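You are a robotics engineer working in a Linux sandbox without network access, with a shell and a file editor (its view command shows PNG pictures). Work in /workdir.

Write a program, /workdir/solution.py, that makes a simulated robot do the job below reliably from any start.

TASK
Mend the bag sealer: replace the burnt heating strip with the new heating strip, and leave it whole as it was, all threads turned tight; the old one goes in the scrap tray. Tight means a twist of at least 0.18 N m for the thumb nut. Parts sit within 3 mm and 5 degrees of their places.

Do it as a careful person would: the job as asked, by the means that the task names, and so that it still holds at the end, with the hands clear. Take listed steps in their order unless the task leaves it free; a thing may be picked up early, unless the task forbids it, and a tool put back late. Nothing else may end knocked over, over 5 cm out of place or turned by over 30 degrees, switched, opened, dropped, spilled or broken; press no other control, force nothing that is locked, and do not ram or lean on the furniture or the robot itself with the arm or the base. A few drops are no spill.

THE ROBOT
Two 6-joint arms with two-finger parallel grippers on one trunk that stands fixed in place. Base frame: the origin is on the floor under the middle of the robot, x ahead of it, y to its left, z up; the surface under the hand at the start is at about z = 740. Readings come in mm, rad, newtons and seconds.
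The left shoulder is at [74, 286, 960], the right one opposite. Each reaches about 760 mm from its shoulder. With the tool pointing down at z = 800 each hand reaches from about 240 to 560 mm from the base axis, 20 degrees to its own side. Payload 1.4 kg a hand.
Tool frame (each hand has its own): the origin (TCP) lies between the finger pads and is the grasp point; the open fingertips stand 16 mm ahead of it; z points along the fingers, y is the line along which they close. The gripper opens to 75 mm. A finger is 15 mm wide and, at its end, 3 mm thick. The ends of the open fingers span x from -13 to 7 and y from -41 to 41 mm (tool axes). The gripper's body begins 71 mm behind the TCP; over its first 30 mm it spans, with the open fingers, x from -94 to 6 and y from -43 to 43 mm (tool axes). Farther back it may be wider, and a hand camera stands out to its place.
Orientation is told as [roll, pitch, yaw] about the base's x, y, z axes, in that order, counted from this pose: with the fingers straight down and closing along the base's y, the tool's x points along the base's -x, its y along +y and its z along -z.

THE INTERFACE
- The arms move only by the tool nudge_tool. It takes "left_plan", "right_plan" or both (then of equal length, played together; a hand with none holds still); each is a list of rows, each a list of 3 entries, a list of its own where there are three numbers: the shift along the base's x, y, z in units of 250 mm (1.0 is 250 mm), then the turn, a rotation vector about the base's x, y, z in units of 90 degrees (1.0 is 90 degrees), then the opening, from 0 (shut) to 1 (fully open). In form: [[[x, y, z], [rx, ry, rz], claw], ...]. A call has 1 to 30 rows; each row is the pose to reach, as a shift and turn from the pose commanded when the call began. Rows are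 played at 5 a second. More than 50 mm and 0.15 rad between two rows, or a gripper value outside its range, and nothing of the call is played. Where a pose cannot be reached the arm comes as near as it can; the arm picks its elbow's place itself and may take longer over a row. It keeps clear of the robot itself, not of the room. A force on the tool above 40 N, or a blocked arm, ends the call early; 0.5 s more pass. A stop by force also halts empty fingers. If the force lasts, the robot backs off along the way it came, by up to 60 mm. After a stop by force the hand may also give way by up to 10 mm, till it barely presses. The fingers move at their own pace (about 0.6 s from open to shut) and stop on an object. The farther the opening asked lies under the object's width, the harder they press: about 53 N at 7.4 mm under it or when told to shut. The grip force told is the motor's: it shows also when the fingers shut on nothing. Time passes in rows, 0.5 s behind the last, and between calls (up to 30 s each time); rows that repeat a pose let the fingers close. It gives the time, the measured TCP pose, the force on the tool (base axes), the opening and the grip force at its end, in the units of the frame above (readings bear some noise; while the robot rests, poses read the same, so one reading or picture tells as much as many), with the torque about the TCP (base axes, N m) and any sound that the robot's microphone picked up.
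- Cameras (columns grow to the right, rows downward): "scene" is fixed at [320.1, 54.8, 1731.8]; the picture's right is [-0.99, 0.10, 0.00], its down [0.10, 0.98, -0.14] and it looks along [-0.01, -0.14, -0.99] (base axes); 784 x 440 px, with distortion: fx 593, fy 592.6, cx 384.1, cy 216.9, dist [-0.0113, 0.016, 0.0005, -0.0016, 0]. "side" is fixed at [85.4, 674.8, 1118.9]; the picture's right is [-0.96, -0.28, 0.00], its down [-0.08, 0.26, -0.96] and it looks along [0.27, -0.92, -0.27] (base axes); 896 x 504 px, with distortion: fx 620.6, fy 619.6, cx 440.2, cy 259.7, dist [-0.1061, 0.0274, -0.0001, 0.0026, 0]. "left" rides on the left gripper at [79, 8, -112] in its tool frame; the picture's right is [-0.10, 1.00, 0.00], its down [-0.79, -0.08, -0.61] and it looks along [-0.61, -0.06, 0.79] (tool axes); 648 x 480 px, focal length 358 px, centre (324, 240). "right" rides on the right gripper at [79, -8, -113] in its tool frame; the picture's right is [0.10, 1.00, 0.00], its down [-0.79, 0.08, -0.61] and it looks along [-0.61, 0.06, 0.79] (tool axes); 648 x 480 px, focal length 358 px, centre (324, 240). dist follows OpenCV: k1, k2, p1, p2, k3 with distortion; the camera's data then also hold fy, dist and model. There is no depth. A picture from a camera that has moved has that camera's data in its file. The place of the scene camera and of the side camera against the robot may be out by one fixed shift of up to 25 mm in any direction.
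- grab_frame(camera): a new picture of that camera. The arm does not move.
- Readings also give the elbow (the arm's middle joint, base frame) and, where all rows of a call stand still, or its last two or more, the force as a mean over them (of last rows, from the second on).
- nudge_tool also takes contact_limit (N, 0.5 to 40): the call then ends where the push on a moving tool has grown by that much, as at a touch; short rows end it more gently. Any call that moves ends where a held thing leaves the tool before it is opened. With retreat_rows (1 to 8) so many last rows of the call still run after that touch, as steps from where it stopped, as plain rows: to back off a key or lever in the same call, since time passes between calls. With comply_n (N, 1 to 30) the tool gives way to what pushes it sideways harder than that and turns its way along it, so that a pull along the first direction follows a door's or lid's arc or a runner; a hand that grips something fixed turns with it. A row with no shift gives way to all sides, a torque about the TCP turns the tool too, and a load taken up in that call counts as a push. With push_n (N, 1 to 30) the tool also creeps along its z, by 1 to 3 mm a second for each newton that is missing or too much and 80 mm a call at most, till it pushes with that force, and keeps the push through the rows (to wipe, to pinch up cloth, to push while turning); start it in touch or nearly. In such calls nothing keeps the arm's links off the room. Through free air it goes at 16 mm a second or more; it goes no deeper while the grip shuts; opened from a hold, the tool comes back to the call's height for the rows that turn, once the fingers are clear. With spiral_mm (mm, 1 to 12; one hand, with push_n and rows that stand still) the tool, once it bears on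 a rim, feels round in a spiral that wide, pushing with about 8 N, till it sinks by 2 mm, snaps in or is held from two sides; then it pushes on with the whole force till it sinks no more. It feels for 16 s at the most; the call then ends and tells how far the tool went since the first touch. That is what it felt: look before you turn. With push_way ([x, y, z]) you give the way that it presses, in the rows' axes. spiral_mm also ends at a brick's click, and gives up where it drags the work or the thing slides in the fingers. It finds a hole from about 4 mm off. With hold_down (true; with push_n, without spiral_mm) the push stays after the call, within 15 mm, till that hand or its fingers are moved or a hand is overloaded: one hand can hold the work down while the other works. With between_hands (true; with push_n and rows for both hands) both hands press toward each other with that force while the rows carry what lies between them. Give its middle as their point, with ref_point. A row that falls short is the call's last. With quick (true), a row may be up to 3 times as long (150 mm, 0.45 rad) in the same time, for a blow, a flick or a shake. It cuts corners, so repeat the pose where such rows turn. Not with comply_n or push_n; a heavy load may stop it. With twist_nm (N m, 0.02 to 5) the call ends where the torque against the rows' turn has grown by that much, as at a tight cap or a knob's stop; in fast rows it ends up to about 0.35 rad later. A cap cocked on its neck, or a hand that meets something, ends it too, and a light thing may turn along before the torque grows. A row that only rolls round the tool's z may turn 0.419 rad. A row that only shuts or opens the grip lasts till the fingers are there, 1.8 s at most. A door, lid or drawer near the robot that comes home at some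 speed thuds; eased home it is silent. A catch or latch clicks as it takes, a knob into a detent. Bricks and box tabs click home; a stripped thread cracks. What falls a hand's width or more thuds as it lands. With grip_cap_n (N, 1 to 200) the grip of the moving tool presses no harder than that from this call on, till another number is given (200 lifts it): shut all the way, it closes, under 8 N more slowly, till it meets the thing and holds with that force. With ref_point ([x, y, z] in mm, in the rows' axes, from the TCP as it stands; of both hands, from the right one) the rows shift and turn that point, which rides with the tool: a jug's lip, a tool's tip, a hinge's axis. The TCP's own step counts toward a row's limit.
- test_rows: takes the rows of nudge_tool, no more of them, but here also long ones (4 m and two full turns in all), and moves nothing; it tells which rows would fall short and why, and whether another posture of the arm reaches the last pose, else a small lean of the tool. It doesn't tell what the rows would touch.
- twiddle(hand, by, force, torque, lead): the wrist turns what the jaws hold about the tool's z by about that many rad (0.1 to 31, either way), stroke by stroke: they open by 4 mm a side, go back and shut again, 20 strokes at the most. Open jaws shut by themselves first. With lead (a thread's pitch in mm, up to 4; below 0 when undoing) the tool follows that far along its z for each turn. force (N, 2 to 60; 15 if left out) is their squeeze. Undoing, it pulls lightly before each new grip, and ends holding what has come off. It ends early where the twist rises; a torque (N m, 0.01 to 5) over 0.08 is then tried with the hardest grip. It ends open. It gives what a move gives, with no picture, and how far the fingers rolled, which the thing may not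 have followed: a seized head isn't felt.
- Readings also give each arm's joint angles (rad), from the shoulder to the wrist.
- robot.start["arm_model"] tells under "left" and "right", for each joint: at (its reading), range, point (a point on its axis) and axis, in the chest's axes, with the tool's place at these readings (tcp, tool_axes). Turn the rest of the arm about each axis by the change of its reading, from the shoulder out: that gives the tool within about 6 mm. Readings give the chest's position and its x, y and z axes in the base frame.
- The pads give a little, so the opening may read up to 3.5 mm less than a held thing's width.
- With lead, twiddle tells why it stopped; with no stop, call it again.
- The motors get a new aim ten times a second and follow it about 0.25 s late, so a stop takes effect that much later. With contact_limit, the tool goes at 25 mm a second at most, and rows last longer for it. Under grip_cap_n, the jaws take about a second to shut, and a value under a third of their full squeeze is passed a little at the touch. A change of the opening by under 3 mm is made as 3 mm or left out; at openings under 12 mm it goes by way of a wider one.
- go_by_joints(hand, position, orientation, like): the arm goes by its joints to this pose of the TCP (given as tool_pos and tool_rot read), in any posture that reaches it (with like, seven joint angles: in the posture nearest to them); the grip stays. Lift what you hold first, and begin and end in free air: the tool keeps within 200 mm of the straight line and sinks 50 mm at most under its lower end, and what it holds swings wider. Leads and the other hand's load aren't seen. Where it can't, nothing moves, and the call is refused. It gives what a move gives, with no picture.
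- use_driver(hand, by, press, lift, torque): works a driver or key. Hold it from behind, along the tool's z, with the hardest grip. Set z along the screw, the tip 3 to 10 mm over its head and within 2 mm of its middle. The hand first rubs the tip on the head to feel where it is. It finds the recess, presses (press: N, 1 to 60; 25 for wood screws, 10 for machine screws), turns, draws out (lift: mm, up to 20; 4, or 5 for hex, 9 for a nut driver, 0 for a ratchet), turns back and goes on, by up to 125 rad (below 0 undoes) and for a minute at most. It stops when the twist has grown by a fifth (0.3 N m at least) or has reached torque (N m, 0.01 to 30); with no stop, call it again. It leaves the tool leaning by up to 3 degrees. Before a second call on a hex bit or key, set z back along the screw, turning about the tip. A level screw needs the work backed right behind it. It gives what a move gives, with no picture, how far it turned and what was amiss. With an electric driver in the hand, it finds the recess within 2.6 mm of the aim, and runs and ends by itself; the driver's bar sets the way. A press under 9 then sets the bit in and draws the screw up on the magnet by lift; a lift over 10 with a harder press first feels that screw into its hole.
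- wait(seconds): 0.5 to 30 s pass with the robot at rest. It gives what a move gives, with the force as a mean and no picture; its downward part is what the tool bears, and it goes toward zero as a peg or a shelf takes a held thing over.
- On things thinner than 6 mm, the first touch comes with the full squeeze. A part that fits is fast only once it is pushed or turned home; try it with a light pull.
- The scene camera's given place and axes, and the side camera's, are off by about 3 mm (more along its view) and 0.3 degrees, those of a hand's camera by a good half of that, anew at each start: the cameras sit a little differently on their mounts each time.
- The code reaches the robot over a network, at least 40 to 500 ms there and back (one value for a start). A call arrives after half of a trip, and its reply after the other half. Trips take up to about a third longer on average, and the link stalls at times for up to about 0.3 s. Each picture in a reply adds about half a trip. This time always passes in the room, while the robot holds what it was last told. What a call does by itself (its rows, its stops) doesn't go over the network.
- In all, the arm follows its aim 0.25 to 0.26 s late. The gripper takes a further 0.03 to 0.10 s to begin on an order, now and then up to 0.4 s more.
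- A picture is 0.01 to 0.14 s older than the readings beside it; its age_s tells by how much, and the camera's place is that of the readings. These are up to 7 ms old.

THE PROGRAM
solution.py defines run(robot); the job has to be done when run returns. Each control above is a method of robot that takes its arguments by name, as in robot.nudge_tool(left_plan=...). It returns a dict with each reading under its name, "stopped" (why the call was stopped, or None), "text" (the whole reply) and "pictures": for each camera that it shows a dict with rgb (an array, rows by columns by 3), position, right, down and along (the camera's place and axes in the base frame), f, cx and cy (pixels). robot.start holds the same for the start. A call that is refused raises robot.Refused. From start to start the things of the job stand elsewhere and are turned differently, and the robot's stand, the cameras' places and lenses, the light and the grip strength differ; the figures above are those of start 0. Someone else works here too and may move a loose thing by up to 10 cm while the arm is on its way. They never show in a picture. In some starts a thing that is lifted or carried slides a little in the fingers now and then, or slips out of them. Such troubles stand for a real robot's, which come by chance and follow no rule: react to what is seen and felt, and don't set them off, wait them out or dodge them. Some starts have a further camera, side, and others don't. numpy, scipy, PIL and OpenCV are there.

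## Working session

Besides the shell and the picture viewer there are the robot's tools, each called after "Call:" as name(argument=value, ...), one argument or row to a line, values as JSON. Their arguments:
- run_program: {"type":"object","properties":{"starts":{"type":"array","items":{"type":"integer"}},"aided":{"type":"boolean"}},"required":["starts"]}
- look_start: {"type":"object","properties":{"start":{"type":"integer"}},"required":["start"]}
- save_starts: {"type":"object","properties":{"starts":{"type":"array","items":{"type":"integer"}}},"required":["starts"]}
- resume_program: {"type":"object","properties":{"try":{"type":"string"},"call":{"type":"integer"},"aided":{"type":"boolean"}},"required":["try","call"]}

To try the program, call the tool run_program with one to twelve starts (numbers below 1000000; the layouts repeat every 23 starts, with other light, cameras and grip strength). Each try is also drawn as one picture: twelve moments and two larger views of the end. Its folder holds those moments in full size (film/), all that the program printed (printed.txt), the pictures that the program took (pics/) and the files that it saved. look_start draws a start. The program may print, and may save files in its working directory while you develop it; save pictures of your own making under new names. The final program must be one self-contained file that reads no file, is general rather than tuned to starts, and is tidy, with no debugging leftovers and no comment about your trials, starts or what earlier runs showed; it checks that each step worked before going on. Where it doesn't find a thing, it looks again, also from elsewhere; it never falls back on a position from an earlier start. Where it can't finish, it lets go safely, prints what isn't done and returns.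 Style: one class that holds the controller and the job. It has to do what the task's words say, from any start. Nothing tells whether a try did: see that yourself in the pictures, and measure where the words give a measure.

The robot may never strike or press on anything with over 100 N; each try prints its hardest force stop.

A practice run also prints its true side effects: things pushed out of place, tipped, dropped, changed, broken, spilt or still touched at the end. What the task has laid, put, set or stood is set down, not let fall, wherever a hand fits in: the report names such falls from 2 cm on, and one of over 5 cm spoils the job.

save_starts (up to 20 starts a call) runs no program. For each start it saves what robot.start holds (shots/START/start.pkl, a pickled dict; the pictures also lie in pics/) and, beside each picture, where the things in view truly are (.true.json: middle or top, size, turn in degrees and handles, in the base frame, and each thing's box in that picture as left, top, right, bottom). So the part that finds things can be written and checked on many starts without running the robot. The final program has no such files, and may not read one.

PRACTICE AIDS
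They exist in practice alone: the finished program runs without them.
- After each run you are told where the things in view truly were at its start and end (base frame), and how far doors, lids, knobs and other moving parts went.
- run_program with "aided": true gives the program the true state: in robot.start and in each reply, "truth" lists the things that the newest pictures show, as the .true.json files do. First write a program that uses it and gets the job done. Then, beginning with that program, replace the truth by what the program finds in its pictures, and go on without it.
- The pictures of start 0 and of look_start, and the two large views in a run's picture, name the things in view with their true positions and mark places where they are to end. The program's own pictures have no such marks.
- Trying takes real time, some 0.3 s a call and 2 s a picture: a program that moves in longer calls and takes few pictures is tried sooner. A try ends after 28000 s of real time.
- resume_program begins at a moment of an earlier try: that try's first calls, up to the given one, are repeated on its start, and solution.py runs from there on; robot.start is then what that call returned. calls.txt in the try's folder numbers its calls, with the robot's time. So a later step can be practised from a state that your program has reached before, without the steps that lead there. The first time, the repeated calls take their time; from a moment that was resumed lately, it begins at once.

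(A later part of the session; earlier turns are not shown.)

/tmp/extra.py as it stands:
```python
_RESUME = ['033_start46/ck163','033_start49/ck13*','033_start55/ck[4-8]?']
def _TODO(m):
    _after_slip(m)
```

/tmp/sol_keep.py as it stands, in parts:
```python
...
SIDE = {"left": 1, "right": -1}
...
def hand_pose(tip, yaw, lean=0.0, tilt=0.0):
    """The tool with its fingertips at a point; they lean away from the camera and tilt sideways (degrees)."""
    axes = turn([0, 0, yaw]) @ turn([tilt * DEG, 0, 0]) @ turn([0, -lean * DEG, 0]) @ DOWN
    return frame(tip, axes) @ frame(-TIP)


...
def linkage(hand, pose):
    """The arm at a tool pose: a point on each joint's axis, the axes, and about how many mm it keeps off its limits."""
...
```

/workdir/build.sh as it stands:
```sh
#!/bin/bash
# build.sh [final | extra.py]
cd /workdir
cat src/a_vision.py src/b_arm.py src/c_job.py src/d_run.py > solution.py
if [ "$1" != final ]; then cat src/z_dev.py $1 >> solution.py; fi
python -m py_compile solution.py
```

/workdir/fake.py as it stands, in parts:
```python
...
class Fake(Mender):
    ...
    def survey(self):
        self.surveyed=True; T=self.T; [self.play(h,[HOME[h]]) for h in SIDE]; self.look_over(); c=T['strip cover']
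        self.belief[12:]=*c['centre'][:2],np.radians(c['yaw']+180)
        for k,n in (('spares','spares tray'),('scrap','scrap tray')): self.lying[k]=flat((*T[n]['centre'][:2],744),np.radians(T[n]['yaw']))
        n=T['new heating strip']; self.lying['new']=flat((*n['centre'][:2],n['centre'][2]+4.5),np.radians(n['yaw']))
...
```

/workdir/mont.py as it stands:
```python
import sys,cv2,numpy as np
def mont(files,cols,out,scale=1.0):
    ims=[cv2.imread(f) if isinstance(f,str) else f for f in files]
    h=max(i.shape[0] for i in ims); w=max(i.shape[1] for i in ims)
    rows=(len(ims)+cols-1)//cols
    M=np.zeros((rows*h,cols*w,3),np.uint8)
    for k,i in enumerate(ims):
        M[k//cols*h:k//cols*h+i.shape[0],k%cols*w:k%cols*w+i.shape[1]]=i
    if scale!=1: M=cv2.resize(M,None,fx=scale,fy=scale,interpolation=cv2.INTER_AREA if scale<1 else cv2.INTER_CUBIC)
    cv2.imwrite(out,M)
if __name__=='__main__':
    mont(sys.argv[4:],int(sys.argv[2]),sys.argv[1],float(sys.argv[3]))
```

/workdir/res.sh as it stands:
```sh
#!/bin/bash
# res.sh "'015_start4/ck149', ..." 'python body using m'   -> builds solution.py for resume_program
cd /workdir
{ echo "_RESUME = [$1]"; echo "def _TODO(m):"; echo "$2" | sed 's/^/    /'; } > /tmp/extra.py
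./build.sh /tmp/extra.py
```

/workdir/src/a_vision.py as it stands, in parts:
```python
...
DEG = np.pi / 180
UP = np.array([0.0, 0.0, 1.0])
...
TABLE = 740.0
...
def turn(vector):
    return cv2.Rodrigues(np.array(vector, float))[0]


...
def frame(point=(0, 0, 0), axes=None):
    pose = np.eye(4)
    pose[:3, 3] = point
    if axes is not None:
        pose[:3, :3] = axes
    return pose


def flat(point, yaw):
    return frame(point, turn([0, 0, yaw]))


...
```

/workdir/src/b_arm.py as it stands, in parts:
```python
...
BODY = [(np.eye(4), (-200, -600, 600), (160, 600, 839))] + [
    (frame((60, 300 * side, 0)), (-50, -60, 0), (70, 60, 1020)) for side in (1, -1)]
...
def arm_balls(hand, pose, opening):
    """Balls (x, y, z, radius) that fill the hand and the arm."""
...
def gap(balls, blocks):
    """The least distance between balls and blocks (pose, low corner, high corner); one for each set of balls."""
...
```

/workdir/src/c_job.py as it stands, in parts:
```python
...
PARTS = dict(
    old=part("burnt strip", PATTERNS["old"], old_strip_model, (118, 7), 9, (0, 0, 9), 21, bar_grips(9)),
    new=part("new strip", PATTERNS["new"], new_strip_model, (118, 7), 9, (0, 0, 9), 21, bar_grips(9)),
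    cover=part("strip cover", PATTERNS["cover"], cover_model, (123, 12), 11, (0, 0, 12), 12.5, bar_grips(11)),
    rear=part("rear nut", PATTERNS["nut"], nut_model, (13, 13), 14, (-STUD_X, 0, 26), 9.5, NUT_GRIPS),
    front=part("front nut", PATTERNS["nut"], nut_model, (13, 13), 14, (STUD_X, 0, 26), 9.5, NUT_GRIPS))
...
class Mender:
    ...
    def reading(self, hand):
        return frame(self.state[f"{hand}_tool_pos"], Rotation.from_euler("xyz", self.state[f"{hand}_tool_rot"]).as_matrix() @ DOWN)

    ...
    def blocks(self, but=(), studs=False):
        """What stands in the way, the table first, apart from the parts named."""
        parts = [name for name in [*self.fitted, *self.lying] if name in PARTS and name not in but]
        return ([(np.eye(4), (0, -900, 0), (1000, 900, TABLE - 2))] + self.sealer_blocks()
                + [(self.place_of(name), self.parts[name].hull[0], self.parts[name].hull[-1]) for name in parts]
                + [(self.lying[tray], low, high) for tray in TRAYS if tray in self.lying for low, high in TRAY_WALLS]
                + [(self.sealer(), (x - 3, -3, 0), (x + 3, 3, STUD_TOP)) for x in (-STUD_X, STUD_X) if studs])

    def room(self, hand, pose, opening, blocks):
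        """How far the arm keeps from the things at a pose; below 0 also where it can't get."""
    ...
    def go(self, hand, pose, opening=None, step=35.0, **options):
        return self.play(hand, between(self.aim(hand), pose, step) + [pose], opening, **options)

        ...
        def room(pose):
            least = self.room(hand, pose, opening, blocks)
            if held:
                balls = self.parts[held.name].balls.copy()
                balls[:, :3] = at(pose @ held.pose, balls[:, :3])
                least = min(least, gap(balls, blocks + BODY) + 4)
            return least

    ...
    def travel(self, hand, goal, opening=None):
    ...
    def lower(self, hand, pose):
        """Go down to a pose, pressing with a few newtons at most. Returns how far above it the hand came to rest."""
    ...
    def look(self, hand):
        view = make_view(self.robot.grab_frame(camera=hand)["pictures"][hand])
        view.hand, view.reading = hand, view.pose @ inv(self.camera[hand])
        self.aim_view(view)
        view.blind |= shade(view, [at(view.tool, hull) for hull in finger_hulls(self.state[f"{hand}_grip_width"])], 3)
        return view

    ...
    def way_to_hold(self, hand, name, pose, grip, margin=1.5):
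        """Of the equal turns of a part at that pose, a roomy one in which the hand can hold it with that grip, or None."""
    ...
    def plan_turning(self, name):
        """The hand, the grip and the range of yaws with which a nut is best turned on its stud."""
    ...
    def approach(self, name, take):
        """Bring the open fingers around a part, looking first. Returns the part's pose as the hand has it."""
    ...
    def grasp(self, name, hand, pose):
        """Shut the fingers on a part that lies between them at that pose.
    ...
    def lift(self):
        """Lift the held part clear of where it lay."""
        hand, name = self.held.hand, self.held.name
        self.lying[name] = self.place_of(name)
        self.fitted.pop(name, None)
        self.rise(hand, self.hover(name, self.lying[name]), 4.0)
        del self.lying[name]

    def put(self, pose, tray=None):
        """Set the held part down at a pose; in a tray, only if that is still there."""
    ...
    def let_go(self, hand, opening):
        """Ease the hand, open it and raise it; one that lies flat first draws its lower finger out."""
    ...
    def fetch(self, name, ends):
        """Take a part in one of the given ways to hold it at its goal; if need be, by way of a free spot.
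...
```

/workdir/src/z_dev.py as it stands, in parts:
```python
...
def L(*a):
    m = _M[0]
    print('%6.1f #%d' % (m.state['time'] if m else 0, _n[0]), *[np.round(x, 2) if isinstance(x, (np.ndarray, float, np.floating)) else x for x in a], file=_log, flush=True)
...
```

View /workdir/v/a.png

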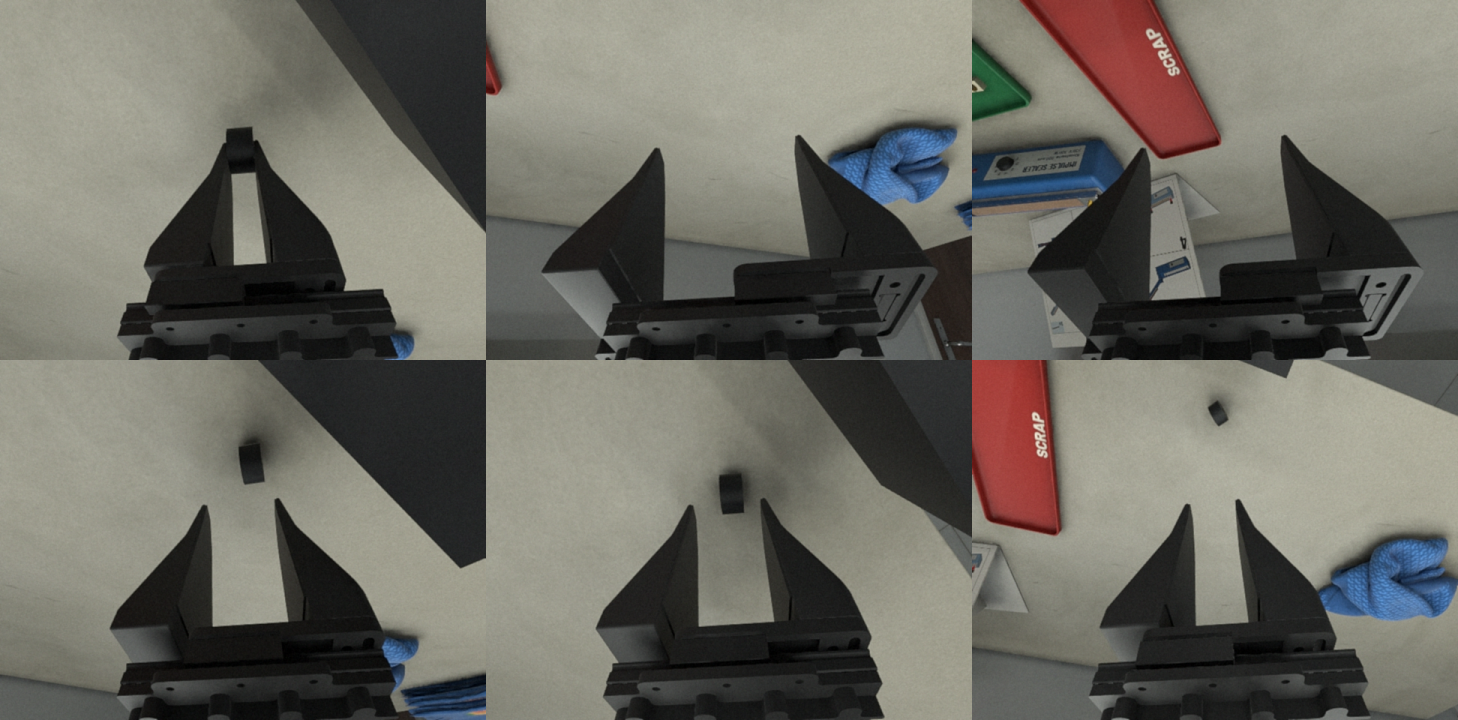

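```bash
cd /workdir; for s in 68 69 70 71 72 73 75 76; do echo "$s: $(grep -c SETBACK runs/035_start$s/log.txt) $(grep CHECKPOINT runs/035_start$s/log.txt | awk '{printf "%s:%s ",$4,$5}')"; done; grep "shift \[" runs/035_start70/log.txt | tail -1 | cut -c1-600; grep "  spot" runs/035_start70/log.txt
```

```text
68: 0 survey:23 put:71 unscrew:71 put:135 unscrew:135 lift:141 put:150 lift:156 put:163 lift:170 put:179 lift:188 install:208 lift:215 install:235 lift:244 start_nut:253 screw_on:299 lift:306 start_nut:315 screw_on:376 
69: 1 survey:23 put:76 unscrew:76 put:136 unscrew:136 lift:142 put:149 lift:155 put:165 lift:171 regroup:178 regroup:178 lift:184 put:193 lift:199 install:226 lift:234 install:254 lift:261 put:268 lift:275 start_nut:284 screw_on:332 lift:342 start_nut:351 screw_on:410 
70: 0 survey:23 put:70 unscrew:70 put:122 unscrew:122 lift:130 put:139 lift:146 put:155 lift:163 install:185 lift:192 install:214 lift:221 start_nut:230 screw_on:274 lift:281 start_nut:295 screw_on:341 
71: 0 survey:23 put:70 unscrew:70 put:132 unscrew:132 lift:138 put:145 lift:152 put:161 lift:168 install:194 lift:201 install:255 lift:262 start_nut:271 screw_on:315 lift:322 start_nut:337 screw_on:394 
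72: 1 survey:23 put:70 unscrew:70 put:130 unscrew:130 lift:136 put:143 lift:152 put:160 lift:168 install:194 lift:201 install:231 regroup:240 regroup:240 lift:246 start_nut:255 screw_on:296 lift:303 start_nut:312 screw_on:370 
73: 1 survey:23 put:70 unscrew:70 put:123 unscrew:123 lift:131 put:138 lift:146 put:154 lift:162 install:184 regroup:188 regroup:188 lift:197 install:225 lift:232 start_nut:271 screw_on:316 lift:324 start_nut:333 screw_on:379 
75: 0 survey:23 put:72 unscrew:72 put:127 unscrew:127 lift:133 put:143 lift:150 put:159 lift:167 install:199 lift:207 install:234 lift:241 start_nut:250 screw_on:294 lift:301 start_nut:310 screw_on:357 
76: 0 survey:23 put:73 unscrew:73 put:131 unscrew:131 lift:138 put:146 lift:153 put:163 lift:169 install:191 lift:198 install:225 lift:232 start_nut:245 screw_on:289 lift:295 start_nut:304 screw_on:361 
 802.6 #345    shift [ -8.42 -12.86  11.54] mount [-0.03  0.98 -0.78] [ 3.78  2.24 -5.32] {'spares': '[292. -80. 744.] [ 0.  0. 94.]', 'scrap': '[376. 276. 744.] [0. 0. 6.]', 'old': '[377.8 273.6 753. ] [-0.   0.   6.2]'}
  33.3 #23    spot right [360. 130. 751.] [0.  0.  6.2] cpu 1.1
  33.3 #23    spot left [375.  70. 754.] [  0.    0.  -61.1] cpu 0.4
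 173.5 #70    spot right [360. 130. 751.] [0.  0.  6.2] cpu 0.95
 173.5 #70    spot right [ 300. -290.  754.] [ 0.   0.  77.4] cpu 0.38
 321.1 #122    spot right [345. 130. 751.] [0. 0. 6.] cpu 1.06
```

```bash
cd /workdir; cat > /tmp/body.py <<'EOF'
name, hand = 'front', 'left'
def snap(tag):
    v = m.look(hand); cv2.imwrite('snap_%s.png' % tag, np.clip(v.rgb[..., ::-1] * 1.3, 0, 255).astype('u1'))
m.sent = {h: m.reading(h) for h in SIDE}
p = m.lying[name][:3, 3]
yaw = np.arctan2(p[1] - 300, p[0] - 60)
g = hand_pose((0, 0, -11), 0, -30)
pose = m.approach(name, SimpleNamespace(hand=hand, grip=g, pose=flat(p, yaw)))
m.grasp(name, hand, pose); m.lift()
c = np.array([330., 400, TABLE + 13]); yaw = 0.35
def at_lean(lean, z): return hand_pose(c + z * UP, yaw, lean)
m.travel(hand, at_lean(0, 60)); m.go(hand, at_lean(42, 25)); L('ease', linkage(hand, at_lean(42, 0))[2], linkage(hand, at_lean(-30, 0))[2])
m.lower(hand, at_lean(42, -1)); snap('a')
m.let_go(hand, 40); snap('b')
m.go(hand, at_lean(0, 30)); snap('c')
m.go(hand, at_lean(-25, 30)); snap('d')
m.go(hand, hand_pose(c + 30 * UP, yaw + 1.5, 0)); snap('e')
EOF
./res.sh "'035_start70/ck214'" "$(cat /tmp/body.py)"; grep -n "^214\|^215\|^213" runs/035_start70/calls.txt | cut -c1-150
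```

```text
213:213 478.5 s nudge_tool
214:214 478.5 s grab_frame
215:215 481.0 s nudge_tool
```

Call:
resume_program(
  try="035_start70",
  call=214,
)

```text
start 70: the program ran to its end; ended at 480 s after 1 calls; force stops 0; side effects: none; picture: runs/043_start70/film.png
truly, at the start (base frame, mm): bag sealer middle [468.0, -74.0, 803.0], turned -99.0 degrees; new heating strip middle [283.0, -43.0, 748.0], turned 107.0 degrees; strip cover middle [476.0, -47.0, 823.0], turned -99.0 degrees; thumb nut middle [493.0, 60.0, 836.0], turned -99.0 degrees; thumb nut middle [460.0, -153.0, 836.0], turned -99.0 degrees; scrap tray top [383.0, 281.0, 744.0], turned -174.0 degrees; sealer arm middle [431.0, -345.0, 958.0], turned to 140.0 degrees (shut 0.0, open 140.0); spares tray middle [295.0, -78.0, 748.0], turned -86.0 degrees; scrap tray middle [383.0, 281.0, 748.0], turned -174.0 degrees; bag sealer leaflet middle [723.0, -103.0, 873.0], turned -79.0 degrees
truly, at the end (base frame, mm): bag sealer middle [468.0, -74.0, 803.0], turned -98.0 degrees; new heating strip middle [476.0, -46.0, 821.0], turned 81.0 degrees; strip cover middle [477.0, -46.0, 823.0], turned -98.0 degrees; thumb nut middle [382.0, 73.0, 747.0], turned -168.0 degrees; thumb nut middle [311.0, -287.0, 747.0], turned -86.0 degrees; burnt heating strip middle [382.0, 277.0, 748.0], turned 6.0 degrees; scrap tray top [383.0, 282.0, 744.0], turned -174.0 degrees; sealer arm middle [431.0, -345.0, 958.0], turned to 140.0 degrees (shut 0.0, open 140.0); bag sealer leaflet middle [723.0, -103.0, 873.0], turned -79.0 degrees; spares tray middle [295.0, -78.0, 748.0], turned -86.0 degrees; scrap tray middle [383.0, 282.0, 748.0], turned -174.0 degrees
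truly, parts that move: sealer arm turns from 0 (shut) to 140 (open) degrees: 140 at the start, 140 to 140 on the way, 140 at the end
resume 035_start70/ck214.pkl 0.5
EXC Setback('no free way for the left hand')
cpu 1
```

```bash
cd /workdir; cat fake.py; cat t20.py | head -30; cat > t25.py <<'EOF'
import numpy as np
exec(''.join(open('src/'+f).read() for f in ('a_vision.py','b_arm.py','c_job.py')))
T=[(np.eye(4), (0, -900, 0), (1000, 900, TABLE - 2))]
for r in range(180,520,40):
  for turnd in (0,90):
    ok=[]
    for lean in range(-50,65,5):
        p=hand_pose((60+r,300,TABLE+9),turnd*DEG,lean); b=arm_balls('left',p,37)
        if linkage('left',p)[2]>0 and gap(b,T)>0 and gap(b[:-5],BODY)>0: ok.append(lean)
    print(r,turnd,ok[:1],ok[-1:])
EOF
python t25.py
```

```text
"""Dry run of the planning with a kinematic stand-in for the robot (dev only)."""
import sys, pickle, json, glob, time, numpy as np
from types import SimpleNamespace as NS
src=''.join(open('/workdir/src/'+f).read() for f in ('a_vision.py','b_arm.py','c_job.py','d_run.py'))
S=NS(); G={'L':lambda *a:0,'tw':lambda *a:0}; exec(compile(src,'sol','exec'),G); globals().update(G)
def truth(s):
    d={}
    for f in glob.glob(f'/workdir/shots/{s}/**/*.true.json',recursive=True):
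        for t in json.load(open(f))['things']:
            if 'centre' in t: d.setdefault(t['name'],t)
    return d
class Fake(Mender):
    def __init__(self,s):
        st=pickle.load(open(f'/workdir/shots/{s}/start.pkl','rb')); self.now={}
        self.state=st
        self.now={h:Mender.reading(self,h) for h in SIDE}
        Mender.__init__(self,NS(start=st,grab_frame=self.grab)); self.T=truth(s); self.notes=[]; self.rows=0
    def reading(self,h): return self.now[h]
    def play(self,hand,poses,openings=None,touching=False,**o):
        openings=np.broadcast_to(self.opening[hand] if openings is None else openings,len(poses)); self.opening[hand]=float(openings[-1])
        for p in poses:
            if linkage(hand,p)[2]<-8: self.notes.append('LIMIT%.0f'%linkage(hand,p)[2]); break
        lf=self.T.get('bag sealer leaflet',dict(centre=(2000,0),yaw=-90,size=(0,0))); Q=flat((*lf['centre'][:2],740),np.radians(lf['yaw'])); Q=Q@flat((0,0,0),np.pi*(Q[0,1]<0))
        blk=[(Q@frame((0,-lf['size'][1]/2,0),turn([-28*DEG,0,0])),(-210,0,0),(210,20,300))]
        self.leaf=min(getattr(self,'leaf',999),min(gap(arm_balls(hand,p,30),blk) for p in poses[::2]+poses[-1:]))
        self.now[hand]=self.sent[hand]=poses[-1]; self.rows+=len(poses)+3.5
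        self.state=dict(self.state); self.state[hand+'_finger_force']=0; self.state[f'{hand}_grip_width']=max(self.opening[hand],self.width)
    width=24
    def grasp(self,name,hand,pose): self.width=2*PARTS[name].half[1]-1; Mender.grasp(self,name,hand,pose); self.width=24; self.notes.append(f'{name}:{hand[0]}{np.degrees(np.arccos(-self.tool(hand)[2,2])):.0f}')
    def check_grip(self): pass
    def look(self,hand): return Mender.look(self,hand) if sys._getframe(1).f_code.co_name in ('look_over','<listcomp>') else None
    def see_sealer(self,v,span=8): return self.sealer()
    def see_part(self,v,name,guess): return guess
    def see_held(self,v): return True
    def comes_off(self,name,hand,pose):
        if 'old' in self.fitted: self.hold(name,hand,pose); del self.fitted[name]; return True
    def moment(self,hand): return 1.0*any(self.fitted.get(n)==0 and n not in self.tight for n in NUTS)
    def check_seat(self,*a): pass
    def is_seated(self,*a): return True
    def tray_moved(self,n): return False
    def find_things(self): self.go_home()
    def plan_turning(self,name):
        p=Mender.plan_turning(self,name); 0; return p
    def put(self,pose,tray=None): self.notes.append('->(%.0f,%.0f)'%(*pose[:2,3],)); Mender.put(self,pose)
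    def grab(self,camera):
        p=dict(self.robot.start['pictures'][camera]); p['rgb']=np.full_like(p['rgb'],150)
        if camera!='scene':
            T=self.now[camera]@self.camera[camera]; p.update(position=T[:3,3],right=T[:3,0],down=T[:3,1],along=T[:3,2])
        return dict(pictures={camera:p})
    def spot_sealer(self,v): return self.sealer()
    def survey(self):
        self.surveyed=True; T=self.T; [self.play(h,[HOME[h]]) for h in SIDE]; self.look_over(); c=T['strip cover']
        self.belief[12:]=*c['centre'][:2],np.radians(c['yaw']+180)
        for k,n in (('spares','spares tray'),('scrap','scrap tray')): self.lying[k]=flat((*T[n]['centre'][:2],744),np.radians(T[n]['yaw']))
        n=T['new heating strip']; self.lying['new']=flat((*n['centre'][:2],n['centre'][2]+4.5),np.radians(n['yaw']))
if __name__=='__main__':
    for s in (map(int,sys.argv[1:]) if sys.argv[1:] else range(23)):
        m=Fake(s); t=time.process_time()
        try: m.run(); r='ok'
        except Setback as e: r='SETBACK '+str(e)
        print(s,r,' '.join(m.notes),'t%.0f cpu%.0f leaf%.0f'%(m.rows*.2,time.process_time()-t,m.leaf),flush=True)
"""blind detection test on scene pictures of earlier runs"""
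from fake import *
import re, os, cv2
def load(f):
    j=json.load(open(f[:-4]+'.json')); j['rgb']=cv2.imread(f)[...,::-1].copy(); return j
def cases(runs):
    for r in runs:
        calls=[int(l.split()[0]) for l in open(r+'/calls.txt') if 'grab' in l]
        pics=sorted([f for f in glob.glob(r+'/pics/*.png') if '/000_' not in f],key=lambda f:int(f.split('/')[-1].split('_')[0]))
        cks=sorted(int(f.split('ck')[-1][:-4]) for f in glob.glob(r+'/ck*.pkl'))
        if len(calls)!=len(pics): continue
        seen=set()
        for c,p in [(c,p) for c,p in zip(calls,pics) if 'scene' in p][2:]:
            ck=next((k for k in cks if k>=c),cks[-1])
            if ck in seen: continue
            seen.add(ck); yield r,c,p,ck
if __name__=='__main__':
  m=Fake(4); stats={}
  for r,c,p,ck in cases(sorted(f for pat in sys.argv[2:] for f in glob.glob('runs/'+pat))):
    d=pickle.load(open(f'{r}/ck{ck}.pkl','rb')); m.__dict__.update(d); m.now=dict(m.sent); m.last={}; m.held=None
    if c>ck or abs(c-ck)<4: m.now=dict(HOME)
    pic=load(p); m.robot.grab_frame=lambda camera: dict(pictures={'scene':pic})
    view=m.look_down(); out=[]
    for name in [n for n in m.lying if n in sys.argv[1].split(',')]:
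        if name=='old' and 0<ck-c<9 and abs(c-ck)>=4: continue
        ref=m.lying.pop(name); shares=[]
        loc=G['locate']
        def spy(*a,**k):
            f=loc(*a,**k); shares.append((round(float(f.share),2),int(np.linalg.norm((f.pose-ref)[:2,3])))); return f
        G['locate']=spy; got=m.spot_part(view,name); G['locate']=loc
180 0 [-35] [-5]
180 90 [-35] [30]
220 0 [-35] [5]
220 90 [-35] [35]
260 0 [-35] [25]
260 90 [-35] [40]
300 0 [-35] [45]
300 90 [-35] [40]
340 0 [-25] [50]
340 90 [-35] [45]
380 0 [-20] [50]
380 90 [-35] [45]
420 0 [-10] [50]
420 90 [-35] [50]
460 0 [0] [50]
460 90 [-35] [50]
500 0 [10] [50]
500 90 [-25] [40]
```

```bash
cd /workdir; cat > /tmp/body.py <<'EOF'
name, hand = 'front', 'left'
def snap(tag):
    v = m.look(hand); cv2.imwrite('snap_%s.png' % tag, np.clip(v.rgb[..., ::-1] * 1.3, 0, 255).astype('u1'))
m.sent = {h: m.reading(h) for h in SIDE}
g = hand_pose((0, 0, -11), 0, -30)
pose = m.way_to_hold(hand, name, m.lying[name], g)
pose = m.approach(name, SimpleNamespace(hand=hand, grip=g, pose=pose))
m.grasp(name, hand, pose); m.lift()
c = np.array([360., 420, TABLE + 13]); yaw = 0.4
def at_lean(lean, z): return hand_pose(c + z * UP, yaw, lean)
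m.travel(hand, at_lean(0, 60)); m.go(hand, at_lean(44, 25)); L('ease', linkage(hand, at_lean(44, 0))[2], linkage(hand, at_lean(-30, 0))[2])
m.lower(hand, at_lean(44, -1)); snap('a')
m.let_go(hand, 40); snap('b')
m.go(hand, at_lean(0, 30)); snap('c')
m.go(hand, at_lean(-25, 30)); snap('d')
m.go(hand, hand_pose(c + 30 * UP, yaw + 1.5, 0)); snap('e')
m.go(hand, hand_pose(c + 30 * UP + (70, 30, 0), yaw, -20)); snap('f')
EOF
./res.sh "'035_start70/ck214'" "$(cat /tmp/body.py)"
```

```text
(no output)
```

Call:
resume_program(
  try="035_start70",
  call=214,
)

```text
start 70: the program ran to its end; ended at 479 s after 0 calls; force stops 0; side effects: none; picture: runs/044_start70/film.png
truly, at the start (base frame, mm): bag sealer middle [468.0, -74.0, 803.0], turned -99.0 degrees; new heating strip middle [283.0, -43.0, 748.0], turned 107.0 degrees; strip cover middle [476.0, -47.0, 823.0], turned -99.0 degrees; thumb nut middle [493.0, 60.0, 836.0], turned -99.0 degrees; thumb nut middle [460.0, -153.0, 836.0], turned -99.0 degrees; scrap tray top [383.0, 281.0, 744.0], turned -174.0 degrees; sealer arm middle [431.0, -345.0, 958.0], turned to 140.0 degrees (shut 0.0, open 140.0); spares tray middle [295.0, -78.0, 748.0], turned -86.0 degrees; scrap tray middle [383.0, 281.0, 748.0], turned -174.0 degrees; bag sealer leaflet middle [723.0, -103.0, 873.0], turned -79.0 degrees
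truly, at the end (base frame, mm): bag sealer middle [468.0, -74.0, 803.0], turned -98.0 degrees; strip cover middle [477.0, -46.0, 823.0], turned -98.0 degrees; thumb nut middle [382.0, 73.0, 747.0], turned -168.0 degrees; thumb nut middle [311.0, -287.0, 747.0], turned -86.0 degrees; burnt heating strip middle [382.0, 277.0, 748.0], turned 6.0 degrees; scrap tray top [383.0, 282.0, 744.0], turned -174.0 degrees; sealer arm middle [431.0, -345.0, 958.0], turned to 140.0 degrees (shut 0.0, open 140.0); bag sealer leaflet middle [723.0, -103.0, 873.0], turned -79.0 degrees; spares tray middle [295.0, -78.0, 748.0], turned -86.0 degrees; scrap tray middle [383.0, 282.0, 748.0], turned -174.0 degrees
truly, parts that move: sealer arm turns from 0 (shut) to 140 (open) degrees: 140 at the start, 140 to 140 on the way, 140 at the end
resume 035_start70/ck214.pkl 0.6
EXC ValueError('matmul: Input operand 0 does not have enough dimensions (has 0, gufunc core with signature (n?,k),(k,m?)->(n?,m?) requires 1)')
cpu 0
```

```bash
cd /workdir; r=runs/044_start70; cut -c1-170 $r/log.txt | tail -22; python mont.py v/a.png 3 0.75 $r/snap_?.png
```

```text
 478.5 #214 > approach front
Traceback (most recent call last):
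  File "solution.py", line 1696, in run
    try: (_TODO or Mender.run)(m)
         ~~~~~~~~~~~~~~~~~~~~~^^^
  File "solution.py", line 1723, in _TODO
    pose = m.approach(name, SimpleNamespace(hand=hand, grip=g, pose=pose))
  File "solution.py", line 1643, in g
    try: r = f(self, *a, **kw)
             ~^^^^^^^^^^^^^^^^
  File "solution.py", line 1161, in approach
    opening = self.opening_for(name, hand, pose, take.grip)
  File "solution.py", line 1153, in opening_for
    widest = thing.opening if is_tilted(pose @ grip) else 32 if pose[2, 3] > TABLE + RAIL and not thing.round else 75
                                        ~~~~~^~~~~~
ValueError: matmul: Input operand 0 does not have enough dimensions (has 0, gufunc core with signature (n?,k),(k,m?)->(n?,m?) requires 1)[ WARN:0@0.007] global loadsave.cpp:275 findDecoder imread_('runs/044_start70/snap_?.png'): can't open/read file: check file path/integrity
Traceback (most recent call last):
  File "/workdir/mont.py", line 12, in <module>
    mont(sys.argv[4:],int(sys.argv[2]),sys.argv[1],float(sys.argv[3]))
    ~~~~^^^^^^^^^^^^^^^^^^^^^^^^^^^^^^^^^^^^^^^^^^^^^^^^^^^^^^^^^^^^^^
  File "/workdir/mont.py", line 4, in mont
    h=max(i.shape[0] for i in ims); w=max(i.shape[1] for i in ims)
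  File "/workdir/mont.py", line 4, in <genexpr>
    h=max(i.shape[0] for i in ims); w=max(i.shape[1] for i in ims)
          ^^^^^^^
AttributeError: 'NoneType' object has no attribute 'shape'
```

View /workdir/v/a.png

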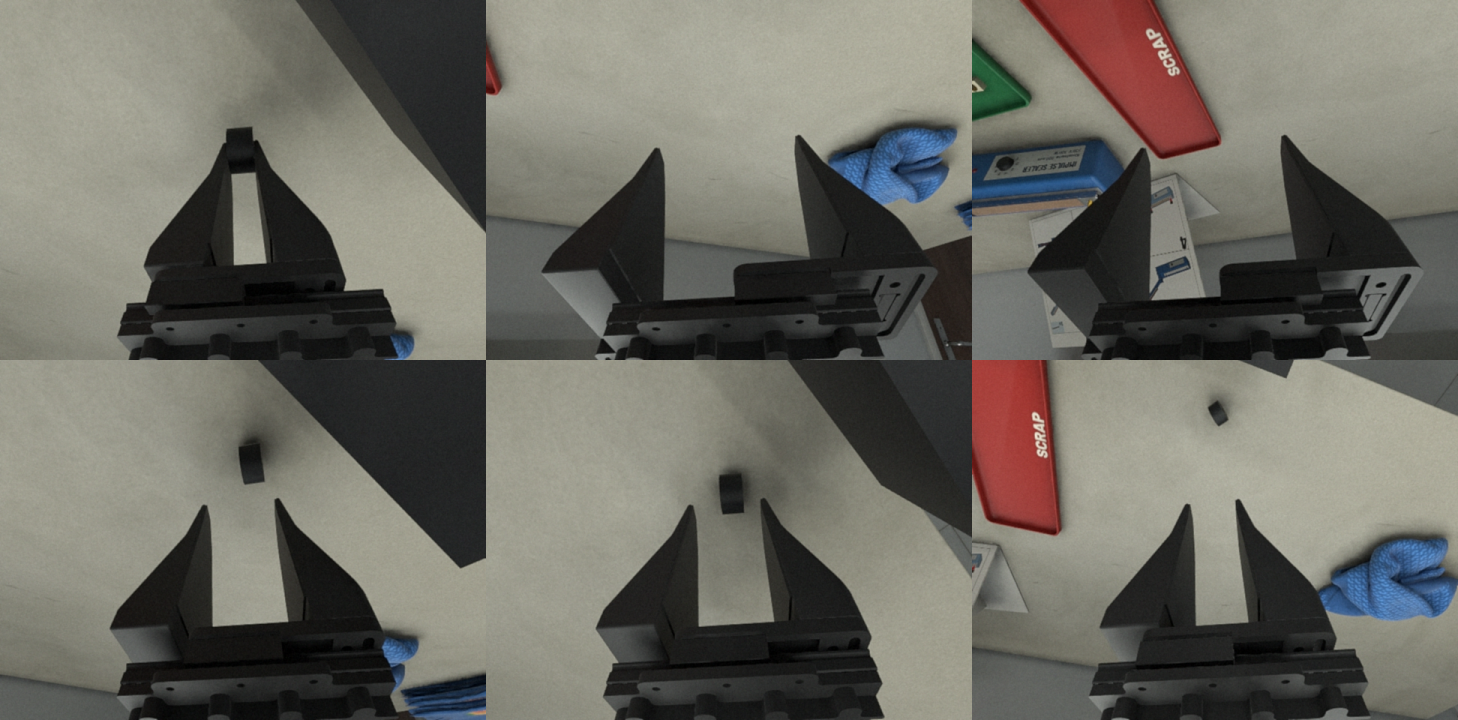

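```bash
cd /workdir; cat > /tmp/body.py <<'EOF'
name, hand = 'front', 'left'
def snap(tag):
    v = m.look(hand); cv2.imwrite('snap_%s.png' % tag, np.clip(v.rgb[..., ::-1] * 1.3, 0, 255).astype('u1'))
m.sent = {h: m.reading(h) for h in SIDE}
c = np.array([345., 430, TABLE + 13]); yaw = 0.42
m.fetch(name, [m.plan_turning(name)]); m.put(flat(c + UP, yaw))
g = hand_pose((0, 0, -11), 0, -30)
pose = m.approach(name, SimpleNamespace(hand=hand, grip=g, pose=flat(c + UP, yaw)))
m.grasp(name, hand, pose); m.lift()
c = c + (25, 10, 0)
def at_lean(lean, z): return hand_pose(c + z * UP, yaw, lean)
m.go(hand, at_lean(0, 40)); m.go(hand, at_lean(44, 25)); L('ease', linkage(hand, at_lean(44, 0))[2], linkage(hand, at_lean(-30, 0))[2])
m.lower(hand, at_lean(44, -1)); snap('a')
m.let_go(hand, 40); snap('b')
m.go(hand, at_lean(0, 30)); snap('c')
m.go(hand, at_lean(-25, 30)); snap('d')
m.go(hand, hand_pose(c + 30 * UP, yaw + 1.5, 0)); snap('e')
m.go(hand, hand_pose(c + 30 * UP + (50, 20, 0), yaw + 1.8, 0)); snap('f')
EOF
./res.sh "'035_start70/ck214'" "$(cat /tmp/body.py)"
```

```text
(no output)
```

Call:
resume_program(
  try="035_start70",
  call=214,
)

```text
start 70: the program ran to its end; ended at 533 s after 38 calls; force stops 0; side effects: none; picture: runs/045_start70/film.png
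truly, at the start (base frame, mm): bag sealer middle [468.0, -74.0, 803.0], turned -99.0 degrees; new heating strip middle [283.0, -43.0, 748.0], turned 107.0 degrees; strip cover middle [476.0, -47.0, 823.0], turned -99.0 degrees; thumb nut middle [493.0, 60.0, 836.0], turned -99.0 degrees; thumb nut middle [460.0, -153.0, 836.0], turned -99.0 degrees; scrap tray top [383.0, 281.0, 744.0], turned -174.0 degrees; sealer arm middle [431.0, -345.0, 958.0], turned to 140.0 degrees (shut 0.0, open 140.0); spares tray middle [295.0, -78.0, 748.0], turned -86.0 degrees; scrap tray middle [383.0, 281.0, 748.0], turned -174.0 degrees; bag sealer leaflet middle [723.0, -103.0, 873.0], turned -79.0 degrees
truly, at the end (base frame, mm): bag sealer middle [468.0, -74.0, 803.0], turned -98.0 degrees; strip cover middle [477.0, -46.0, 823.0], turned -98.0 degrees; thumb nut middle [369.0, 444.0, 753.0], turned -66.0 degrees; thumb nut middle [311.0, -287.0, 747.0], turned -86.0 degrees; burnt heating strip middle [382.0, 277.0, 748.0], turned 6.0 degrees; scrap tray top [383.0, 282.0, 744.0], turned -174.0 degrees; sealer arm middle [431.0, -345.0, 958.0], turned to 140.0 degrees (shut 0.0, open 140.0); scrap tray middle [383.0, 282.0, 748.0], turned -174.0 degrees; spares tray middle [295.0, -78.0, 748.0], turned -86.0 degrees
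truly, parts that move: sealer arm turns from 0 (shut) to 140 (open) degrees: 140 at the start, 140 to 140 on the way, 140 at the end
resume 035_start70/ck214.pkl 0.6
cpu 2
```

```bash
cd /workdir; r=runs/045_start70; cut -c1-170 $r/log.txt | tail -22; rm v/a.png; python mont.py v/a.png 3 0.75 $r/snap_?.png
```

```text
 503.1 #229 CHECKPOINT put 229
 503.1 #229 > approach front
 506.4 #230   nudge l n13 d[ 7.9  3.1 -8.2] r[-17.9  41.1  -0.2]  -> [359.4, 440.7, 784.9] F[-0.9, -1.1, 0.3] M[0.0, 0.0, 0.02] w49.1 0N 
 506.4 #231   locate 4 nut_model span 8 share 0.9 vis 1.0 chg [ 0.69  0.57  1.19  0.01  0.02 -0.  ] sd [0.05 0.07 0.7  0.6  0.6  0.01]
 507.5 #232   nudge l n2 d[-0.1 -0.8 -9. ] r[-0.4  0.4 -0.3]  -> [358.4, 440.2, 776.7] F[-0.2, 0.1, 0.3] M[0.01, 0.0, -0.02] w49.1 0N 
 508.5 #233   nudge l n2 d[ 0.1 -0.9 -0.9] r[-0.  -0.1  0. ]  -> [358.6, 439.7, 776.7] F[0.2, 0.5, 0.6] M[0.01, 0.02, 0.01] w49.1 0N 
 510.2 #234   nudge l n6 d[  0.1  -0.5 -19.8] r[-0.  -0.1  0.2] {'contact_limit': 15} -> [357.8, 437.7, 757.4] F[-0.6, 0.5, 0.6] M[0.03, 0.02, 0.0] w49.1 0N 
 511.6 #235   nudge l n3 d[ 0. -0.  0.] r[ 0. -0. -0.]  -> [357.7, 437.2, 757.4] F[-1.6, -0.1, 0.3] M[-0.01, 0.01, -0.01] w24.1 59N 
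 511.6 #235 > lift
 514.0 #236   nudge l n9 d[-1.2 -1.3 29.6] r[-0.3  0.5 -0.2]  -> [358.0, 436.6, 781.9] F[2.0, 1.5, -1.5] M[0.0, 0.0, -0.01] w24.1 59N 
 514.0 #236 CHECKPOINT lift 236
 515.8 #237   nudge l n6 d[19.3  8.  27.2] r[ 12.7 -27.9   0.2]  -> [376.5, 444.3, 808.9] F[0.2, 0.8, -0.2] M[0.0, 0.03, 0.0] w24.1 59N 
 517.8 #238   nudge l n7 d[-10.7  -4.6 -13.5] r[ 18.  -40.3   0.2]  -> [366.6, 439.3, 796.7] F[0.4, 0.3, 0.7] M[-0.01, 0.03, 0.03] w24.1 59N 
 517.8 #238 ease 49.93 -7.74
 520.0 #239   nudge l n8 d[ -0.2   0.4 -26.5] r[ 0.2 -0.2  0.1] {'contact_limit': 15} -> [366.2, 439.6, 770.6] F[-0.1, -0.5, 0.3] M[0.0, 0.0, 0.01] w24.1 60N 
 521.1 #241   nudge l n2 d[ 0.  -0.3  0.8] r[-0.2  0.2 -0. ]  -> [366.0, 439.4, 770.7] F[0.6, -0.2, -0.3] M[0.01, 0.0, 0.02] w24.1 59N 
 522.4 #242   nudge l n3 d[ 0. -0.  0.] r[-0. -0.  0.]  -> [365.9, 438.8, 770.8] F[-0.7, 0.1, -1.1] M[0.0, -0.02, -0.03] w40.1 0N 
 523.8 #243   nudge l n4 d[-0.5 -0.9 28.3] r[-0.   0.1 -0.1]  -> [364.3, 438.2, 797.9] F[0.5, 0.5, -0.8] M[0.0, -0.04, -0.03] w40.1 0N 
 526.1 #245   nudge l n7 d[12.4  6.5  2.1] r[-17.6  39.8   0.1]  -> [378.2, 444.3, 803.5] F[2.2, 1.1, 0.0] M[-0.02, 0.0, 0.01] w40.1 0N 
 527.8 #247   nudge l n5 d[ 4.6  2.5 -6. ] r[-10.6  23.1  -0.1]  -> [382.5, 446.9, 798.1] F[-2.0, -1.1, 0.7] M[0.01, -0.04, 0.03] w40.1 0N 
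 531.1 #249   nudge l n13 d[-8.6 -1.3  4. ] r[ 23.2 -11.8  85. ]  -> [373.3, 445.2, 799.6] F[0.1, 0.0, -0.1] M[-0.02, 0.0, 0.01] w40.1 0N 
 532.7 #251   nudge l n4 d[49.9 19.6  1.3] r[ 0.3 -0.1 17.2]  -> [423.0, 466.2, 802.2] F[-0.6, -0.4, 0.0] M[-0.01, 0.04, 0.01] w40.1 0N 
```

View /workdir/v/a.png

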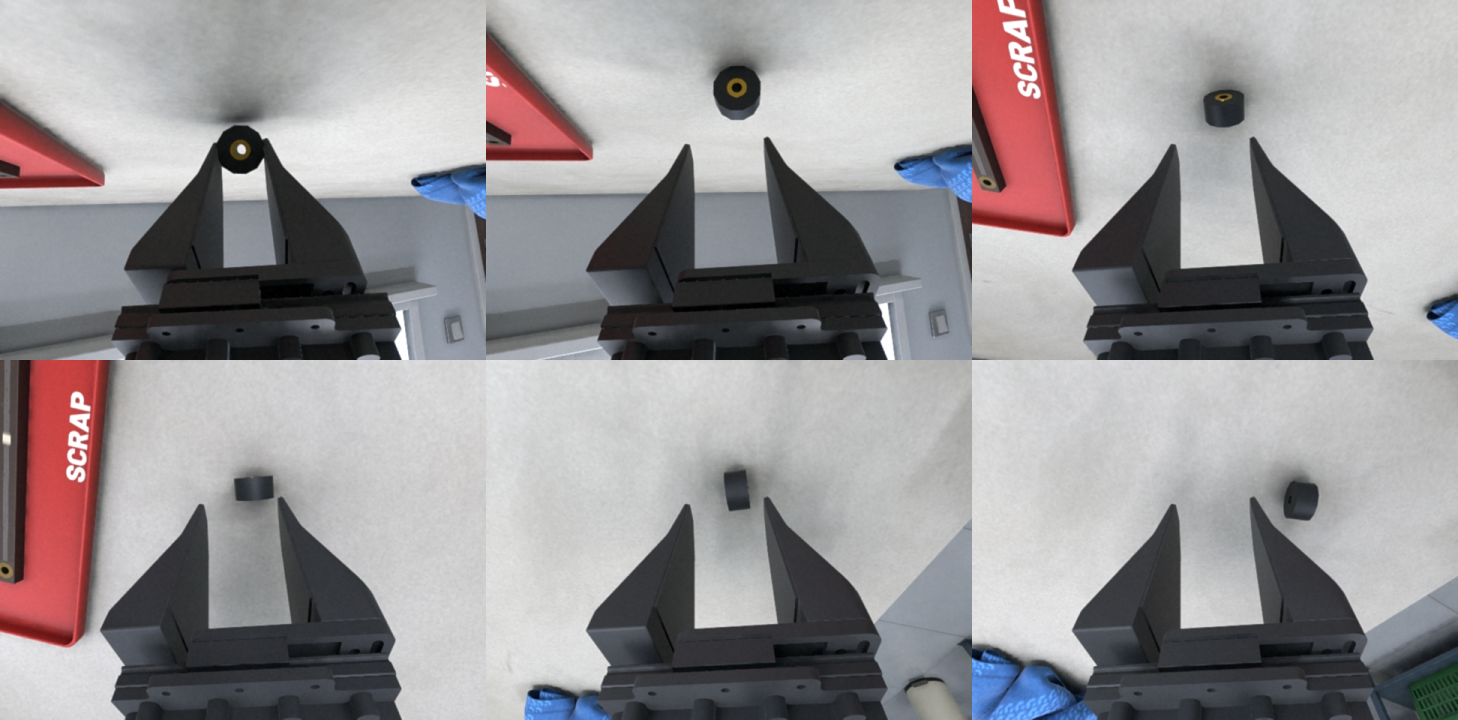

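```bash
cd /workdir
cat > t25.py <<'EOF'
from fake import *
m=Fake(4); m.survey()
print({j:(m.robot.start['arm_model']['left']['joints'][j]['range']) for j in range(7)} if 'joints' in m.robot.start['arm_model']['left'] else m.robot.start['arm_model']['left'])
def sway(h,p):
    _,ax,_=linkage(h,p); return np.degrees(np.arcsin(ax[1]@p[:3,2]))
for half in (90,45):
  for z,x,yaw,k in product((890,950),(290,340,390),(0,),(0,1)):
    out=[]
    for h in SIDE:
        P=flat((x,0,z),yaw*DEG)@frame(axes=turn([-SIDE[h]*half*DEG,0,0]))@flat(5*UP,np.pi*(k+(h=='right')))
        T=P@PARTS['cover'].grips[0]
        out.append('%s ease %4.0f %4.0f room %4.0f %4.0f sway %3.0f %3.0f'%(h,*[linkage(h,t)[2] for t in (T,T@frame((0,0,-70)))],*[m.room(h,t,50,m.blocks()) for t in (T,T@frame((0,0,-70)))],sway(h,T),sway(h,T@frame((0,0,-70)))))
    print(half,z,x,yaw,k,*out)
EOF
python t25.py
```

```text
{'at': [0.69499, 0.15184, 0.0, 1.48789, 1.50168, 1.57481, 0.6929], 'range': [[-2.58309, 3.01942], [-1.53589, 2.05949], [0.0, 0.0], [0.03491, 3.05433], [-1.53589, 1.53589], [0.03491, 3.10669], [-2.05949, 2.05949]], 'point': [[60.0, 300.0, -40.9], [75.3, 287.2, 0.0], [75.3, 287.2, 0.0], [106.0, 261.6, 261.0], [296.9, 102.4, 303.9], [327.3, 77.2, 229.9], [297.1, 102.6, 194.6]], 'axis': [[0.0, 0.0, -1.0], [0.6403, 0.7681, 0.0], [0.0, 0.0, 0.0], [0.6403, 0.7681, 0.0], [0.6403, 0.7681, 0.0], [0.7681, -0.6403, 0.0001], [-0.0026, -0.0031, 1.0]], 'slides': [False, False, False, False, False, False, False], 'tcp': [253.4, 103.0, 63.5], 'tool_axes': [[-1.0, 0.002, -0.0026], [0.002, 1.0, 0.0031], [0.0026, 0.0031, -1.0]]}
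90 890 290 0 0 left ease -109 -138 room -109 -138 sway -60 -76 right ease  -74  -93 room  -74  -93 sway  64  78
90 890 290 0 1 left ease  -74  -93 room  -74  -93 sway -64 -78 right ease -109 -138 room -109 -138 sway  60  76
90 890 340 0 0 left ease  -70  -89 room  -70  -89 sway -65 -79 right ease  -40  -54 room  -40  -54 sway  68  80
90 890 340 0 1 left ease  -40  -54 room  -40  -54 sway -68 -80 right ease  -70  -89 room  -70  -89 sway  65  79
90 890 390 0 0 left ease  -36  -50 room  -36  -50 sway -68 -80 right ease   -8  -19 room   -8  -19 sway  71  82
90 890 390 0 1 left ease   -8  -19 room   -8  -19 sway -71 -82 right ease  -36  -50 room  -36  -50 sway  68  80
90 950 290 0 0 left ease  -42  -59 room  -42  -59 sway -60 -76 right ease  -19  -32 room  -19  -32 sway  64  78
90 950 290 0 1 left ease  -19  -32 room  -19  -32 sway -64 -78 right ease  -42  -59 room  -42  -59 sway  60  76
90 950 340 0 0 left ease  -16  -29 room  -16  -29 sway -65 -79 right ease    5   -5 room   23   -5 sway  68  80
90 950 340 0 1 left ease    5   -5 room   62   -5 sway -68 -80 right ease  -16  -29 room  -16  -29 sway  65  79
90 950 390 0 0 left ease    8   -2 room   69   -2 sway -68 -80 right ease   30   21 room   12  -33 sway  71  82
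90 950 390 0 1 left ease   30   21 room   49   56 sway -71 -82 right ease    8   -2 room   20   -2 sway  68  80
45 890 290 0 0 left ease  107  118 room  117  165 sway -33 -37 right ease  -80 -113 room  -80 -113 sway  36  39
45 890 290 0 1 left ease  -80 -113 room  -80 -113 sway -36 -39 right ease  107  118 room  117  122 sway  33  37
45 890 340 0 0 left ease  143  153 room  104  143 sway -36 -40 right ease  -98 -129 room  -98 -129 sway  38  41
45 890 340 0 1 left ease  -98 -129 room  -98 -129 sway -38 -41 right ease  143  153 room   94   96 sway  36  40
45 890 390 0 0 left ease  178  166 room   71  119 sway -38 -41 right ease -112 -142 room -112 -142 sway  39  42
45 890 390 0 1 left ease -112 -142 room -112 -142 sway -39 -42 right ease  178  166 room   74   88 sway  38  41
45 950 290 0 0 left ease  137  141 room  176  221 sway -33 -37 right ease  -80 -113 room  -80 -113 sway  36  39
45 950 290 0 1 left ease  -80 -113 room  -80 -113 sway -36 -39 right ease  137  141 room  156  157 sway  33  37
45 950 340 0 0 left ease  172  132 room  149  193 sway -36 -40 right ease  -98 -129 room  -98 -129 sway  38  41
45 950 340 0 1 left ease  -98 -129 room  -98 -129 sway -38 -41 right ease  172  132 room  134  138 sway  36  40
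45 950 390 0 0 left ease  151  119 room  127  175 sway -38 -41 right ease -112 -142 room -112 -142 sway  39  42
45 950 390 0 1 left ease -112 -142 room -112 -142 sway -39 -42 right ease  151  119 room  127  131 sway  38  41
```

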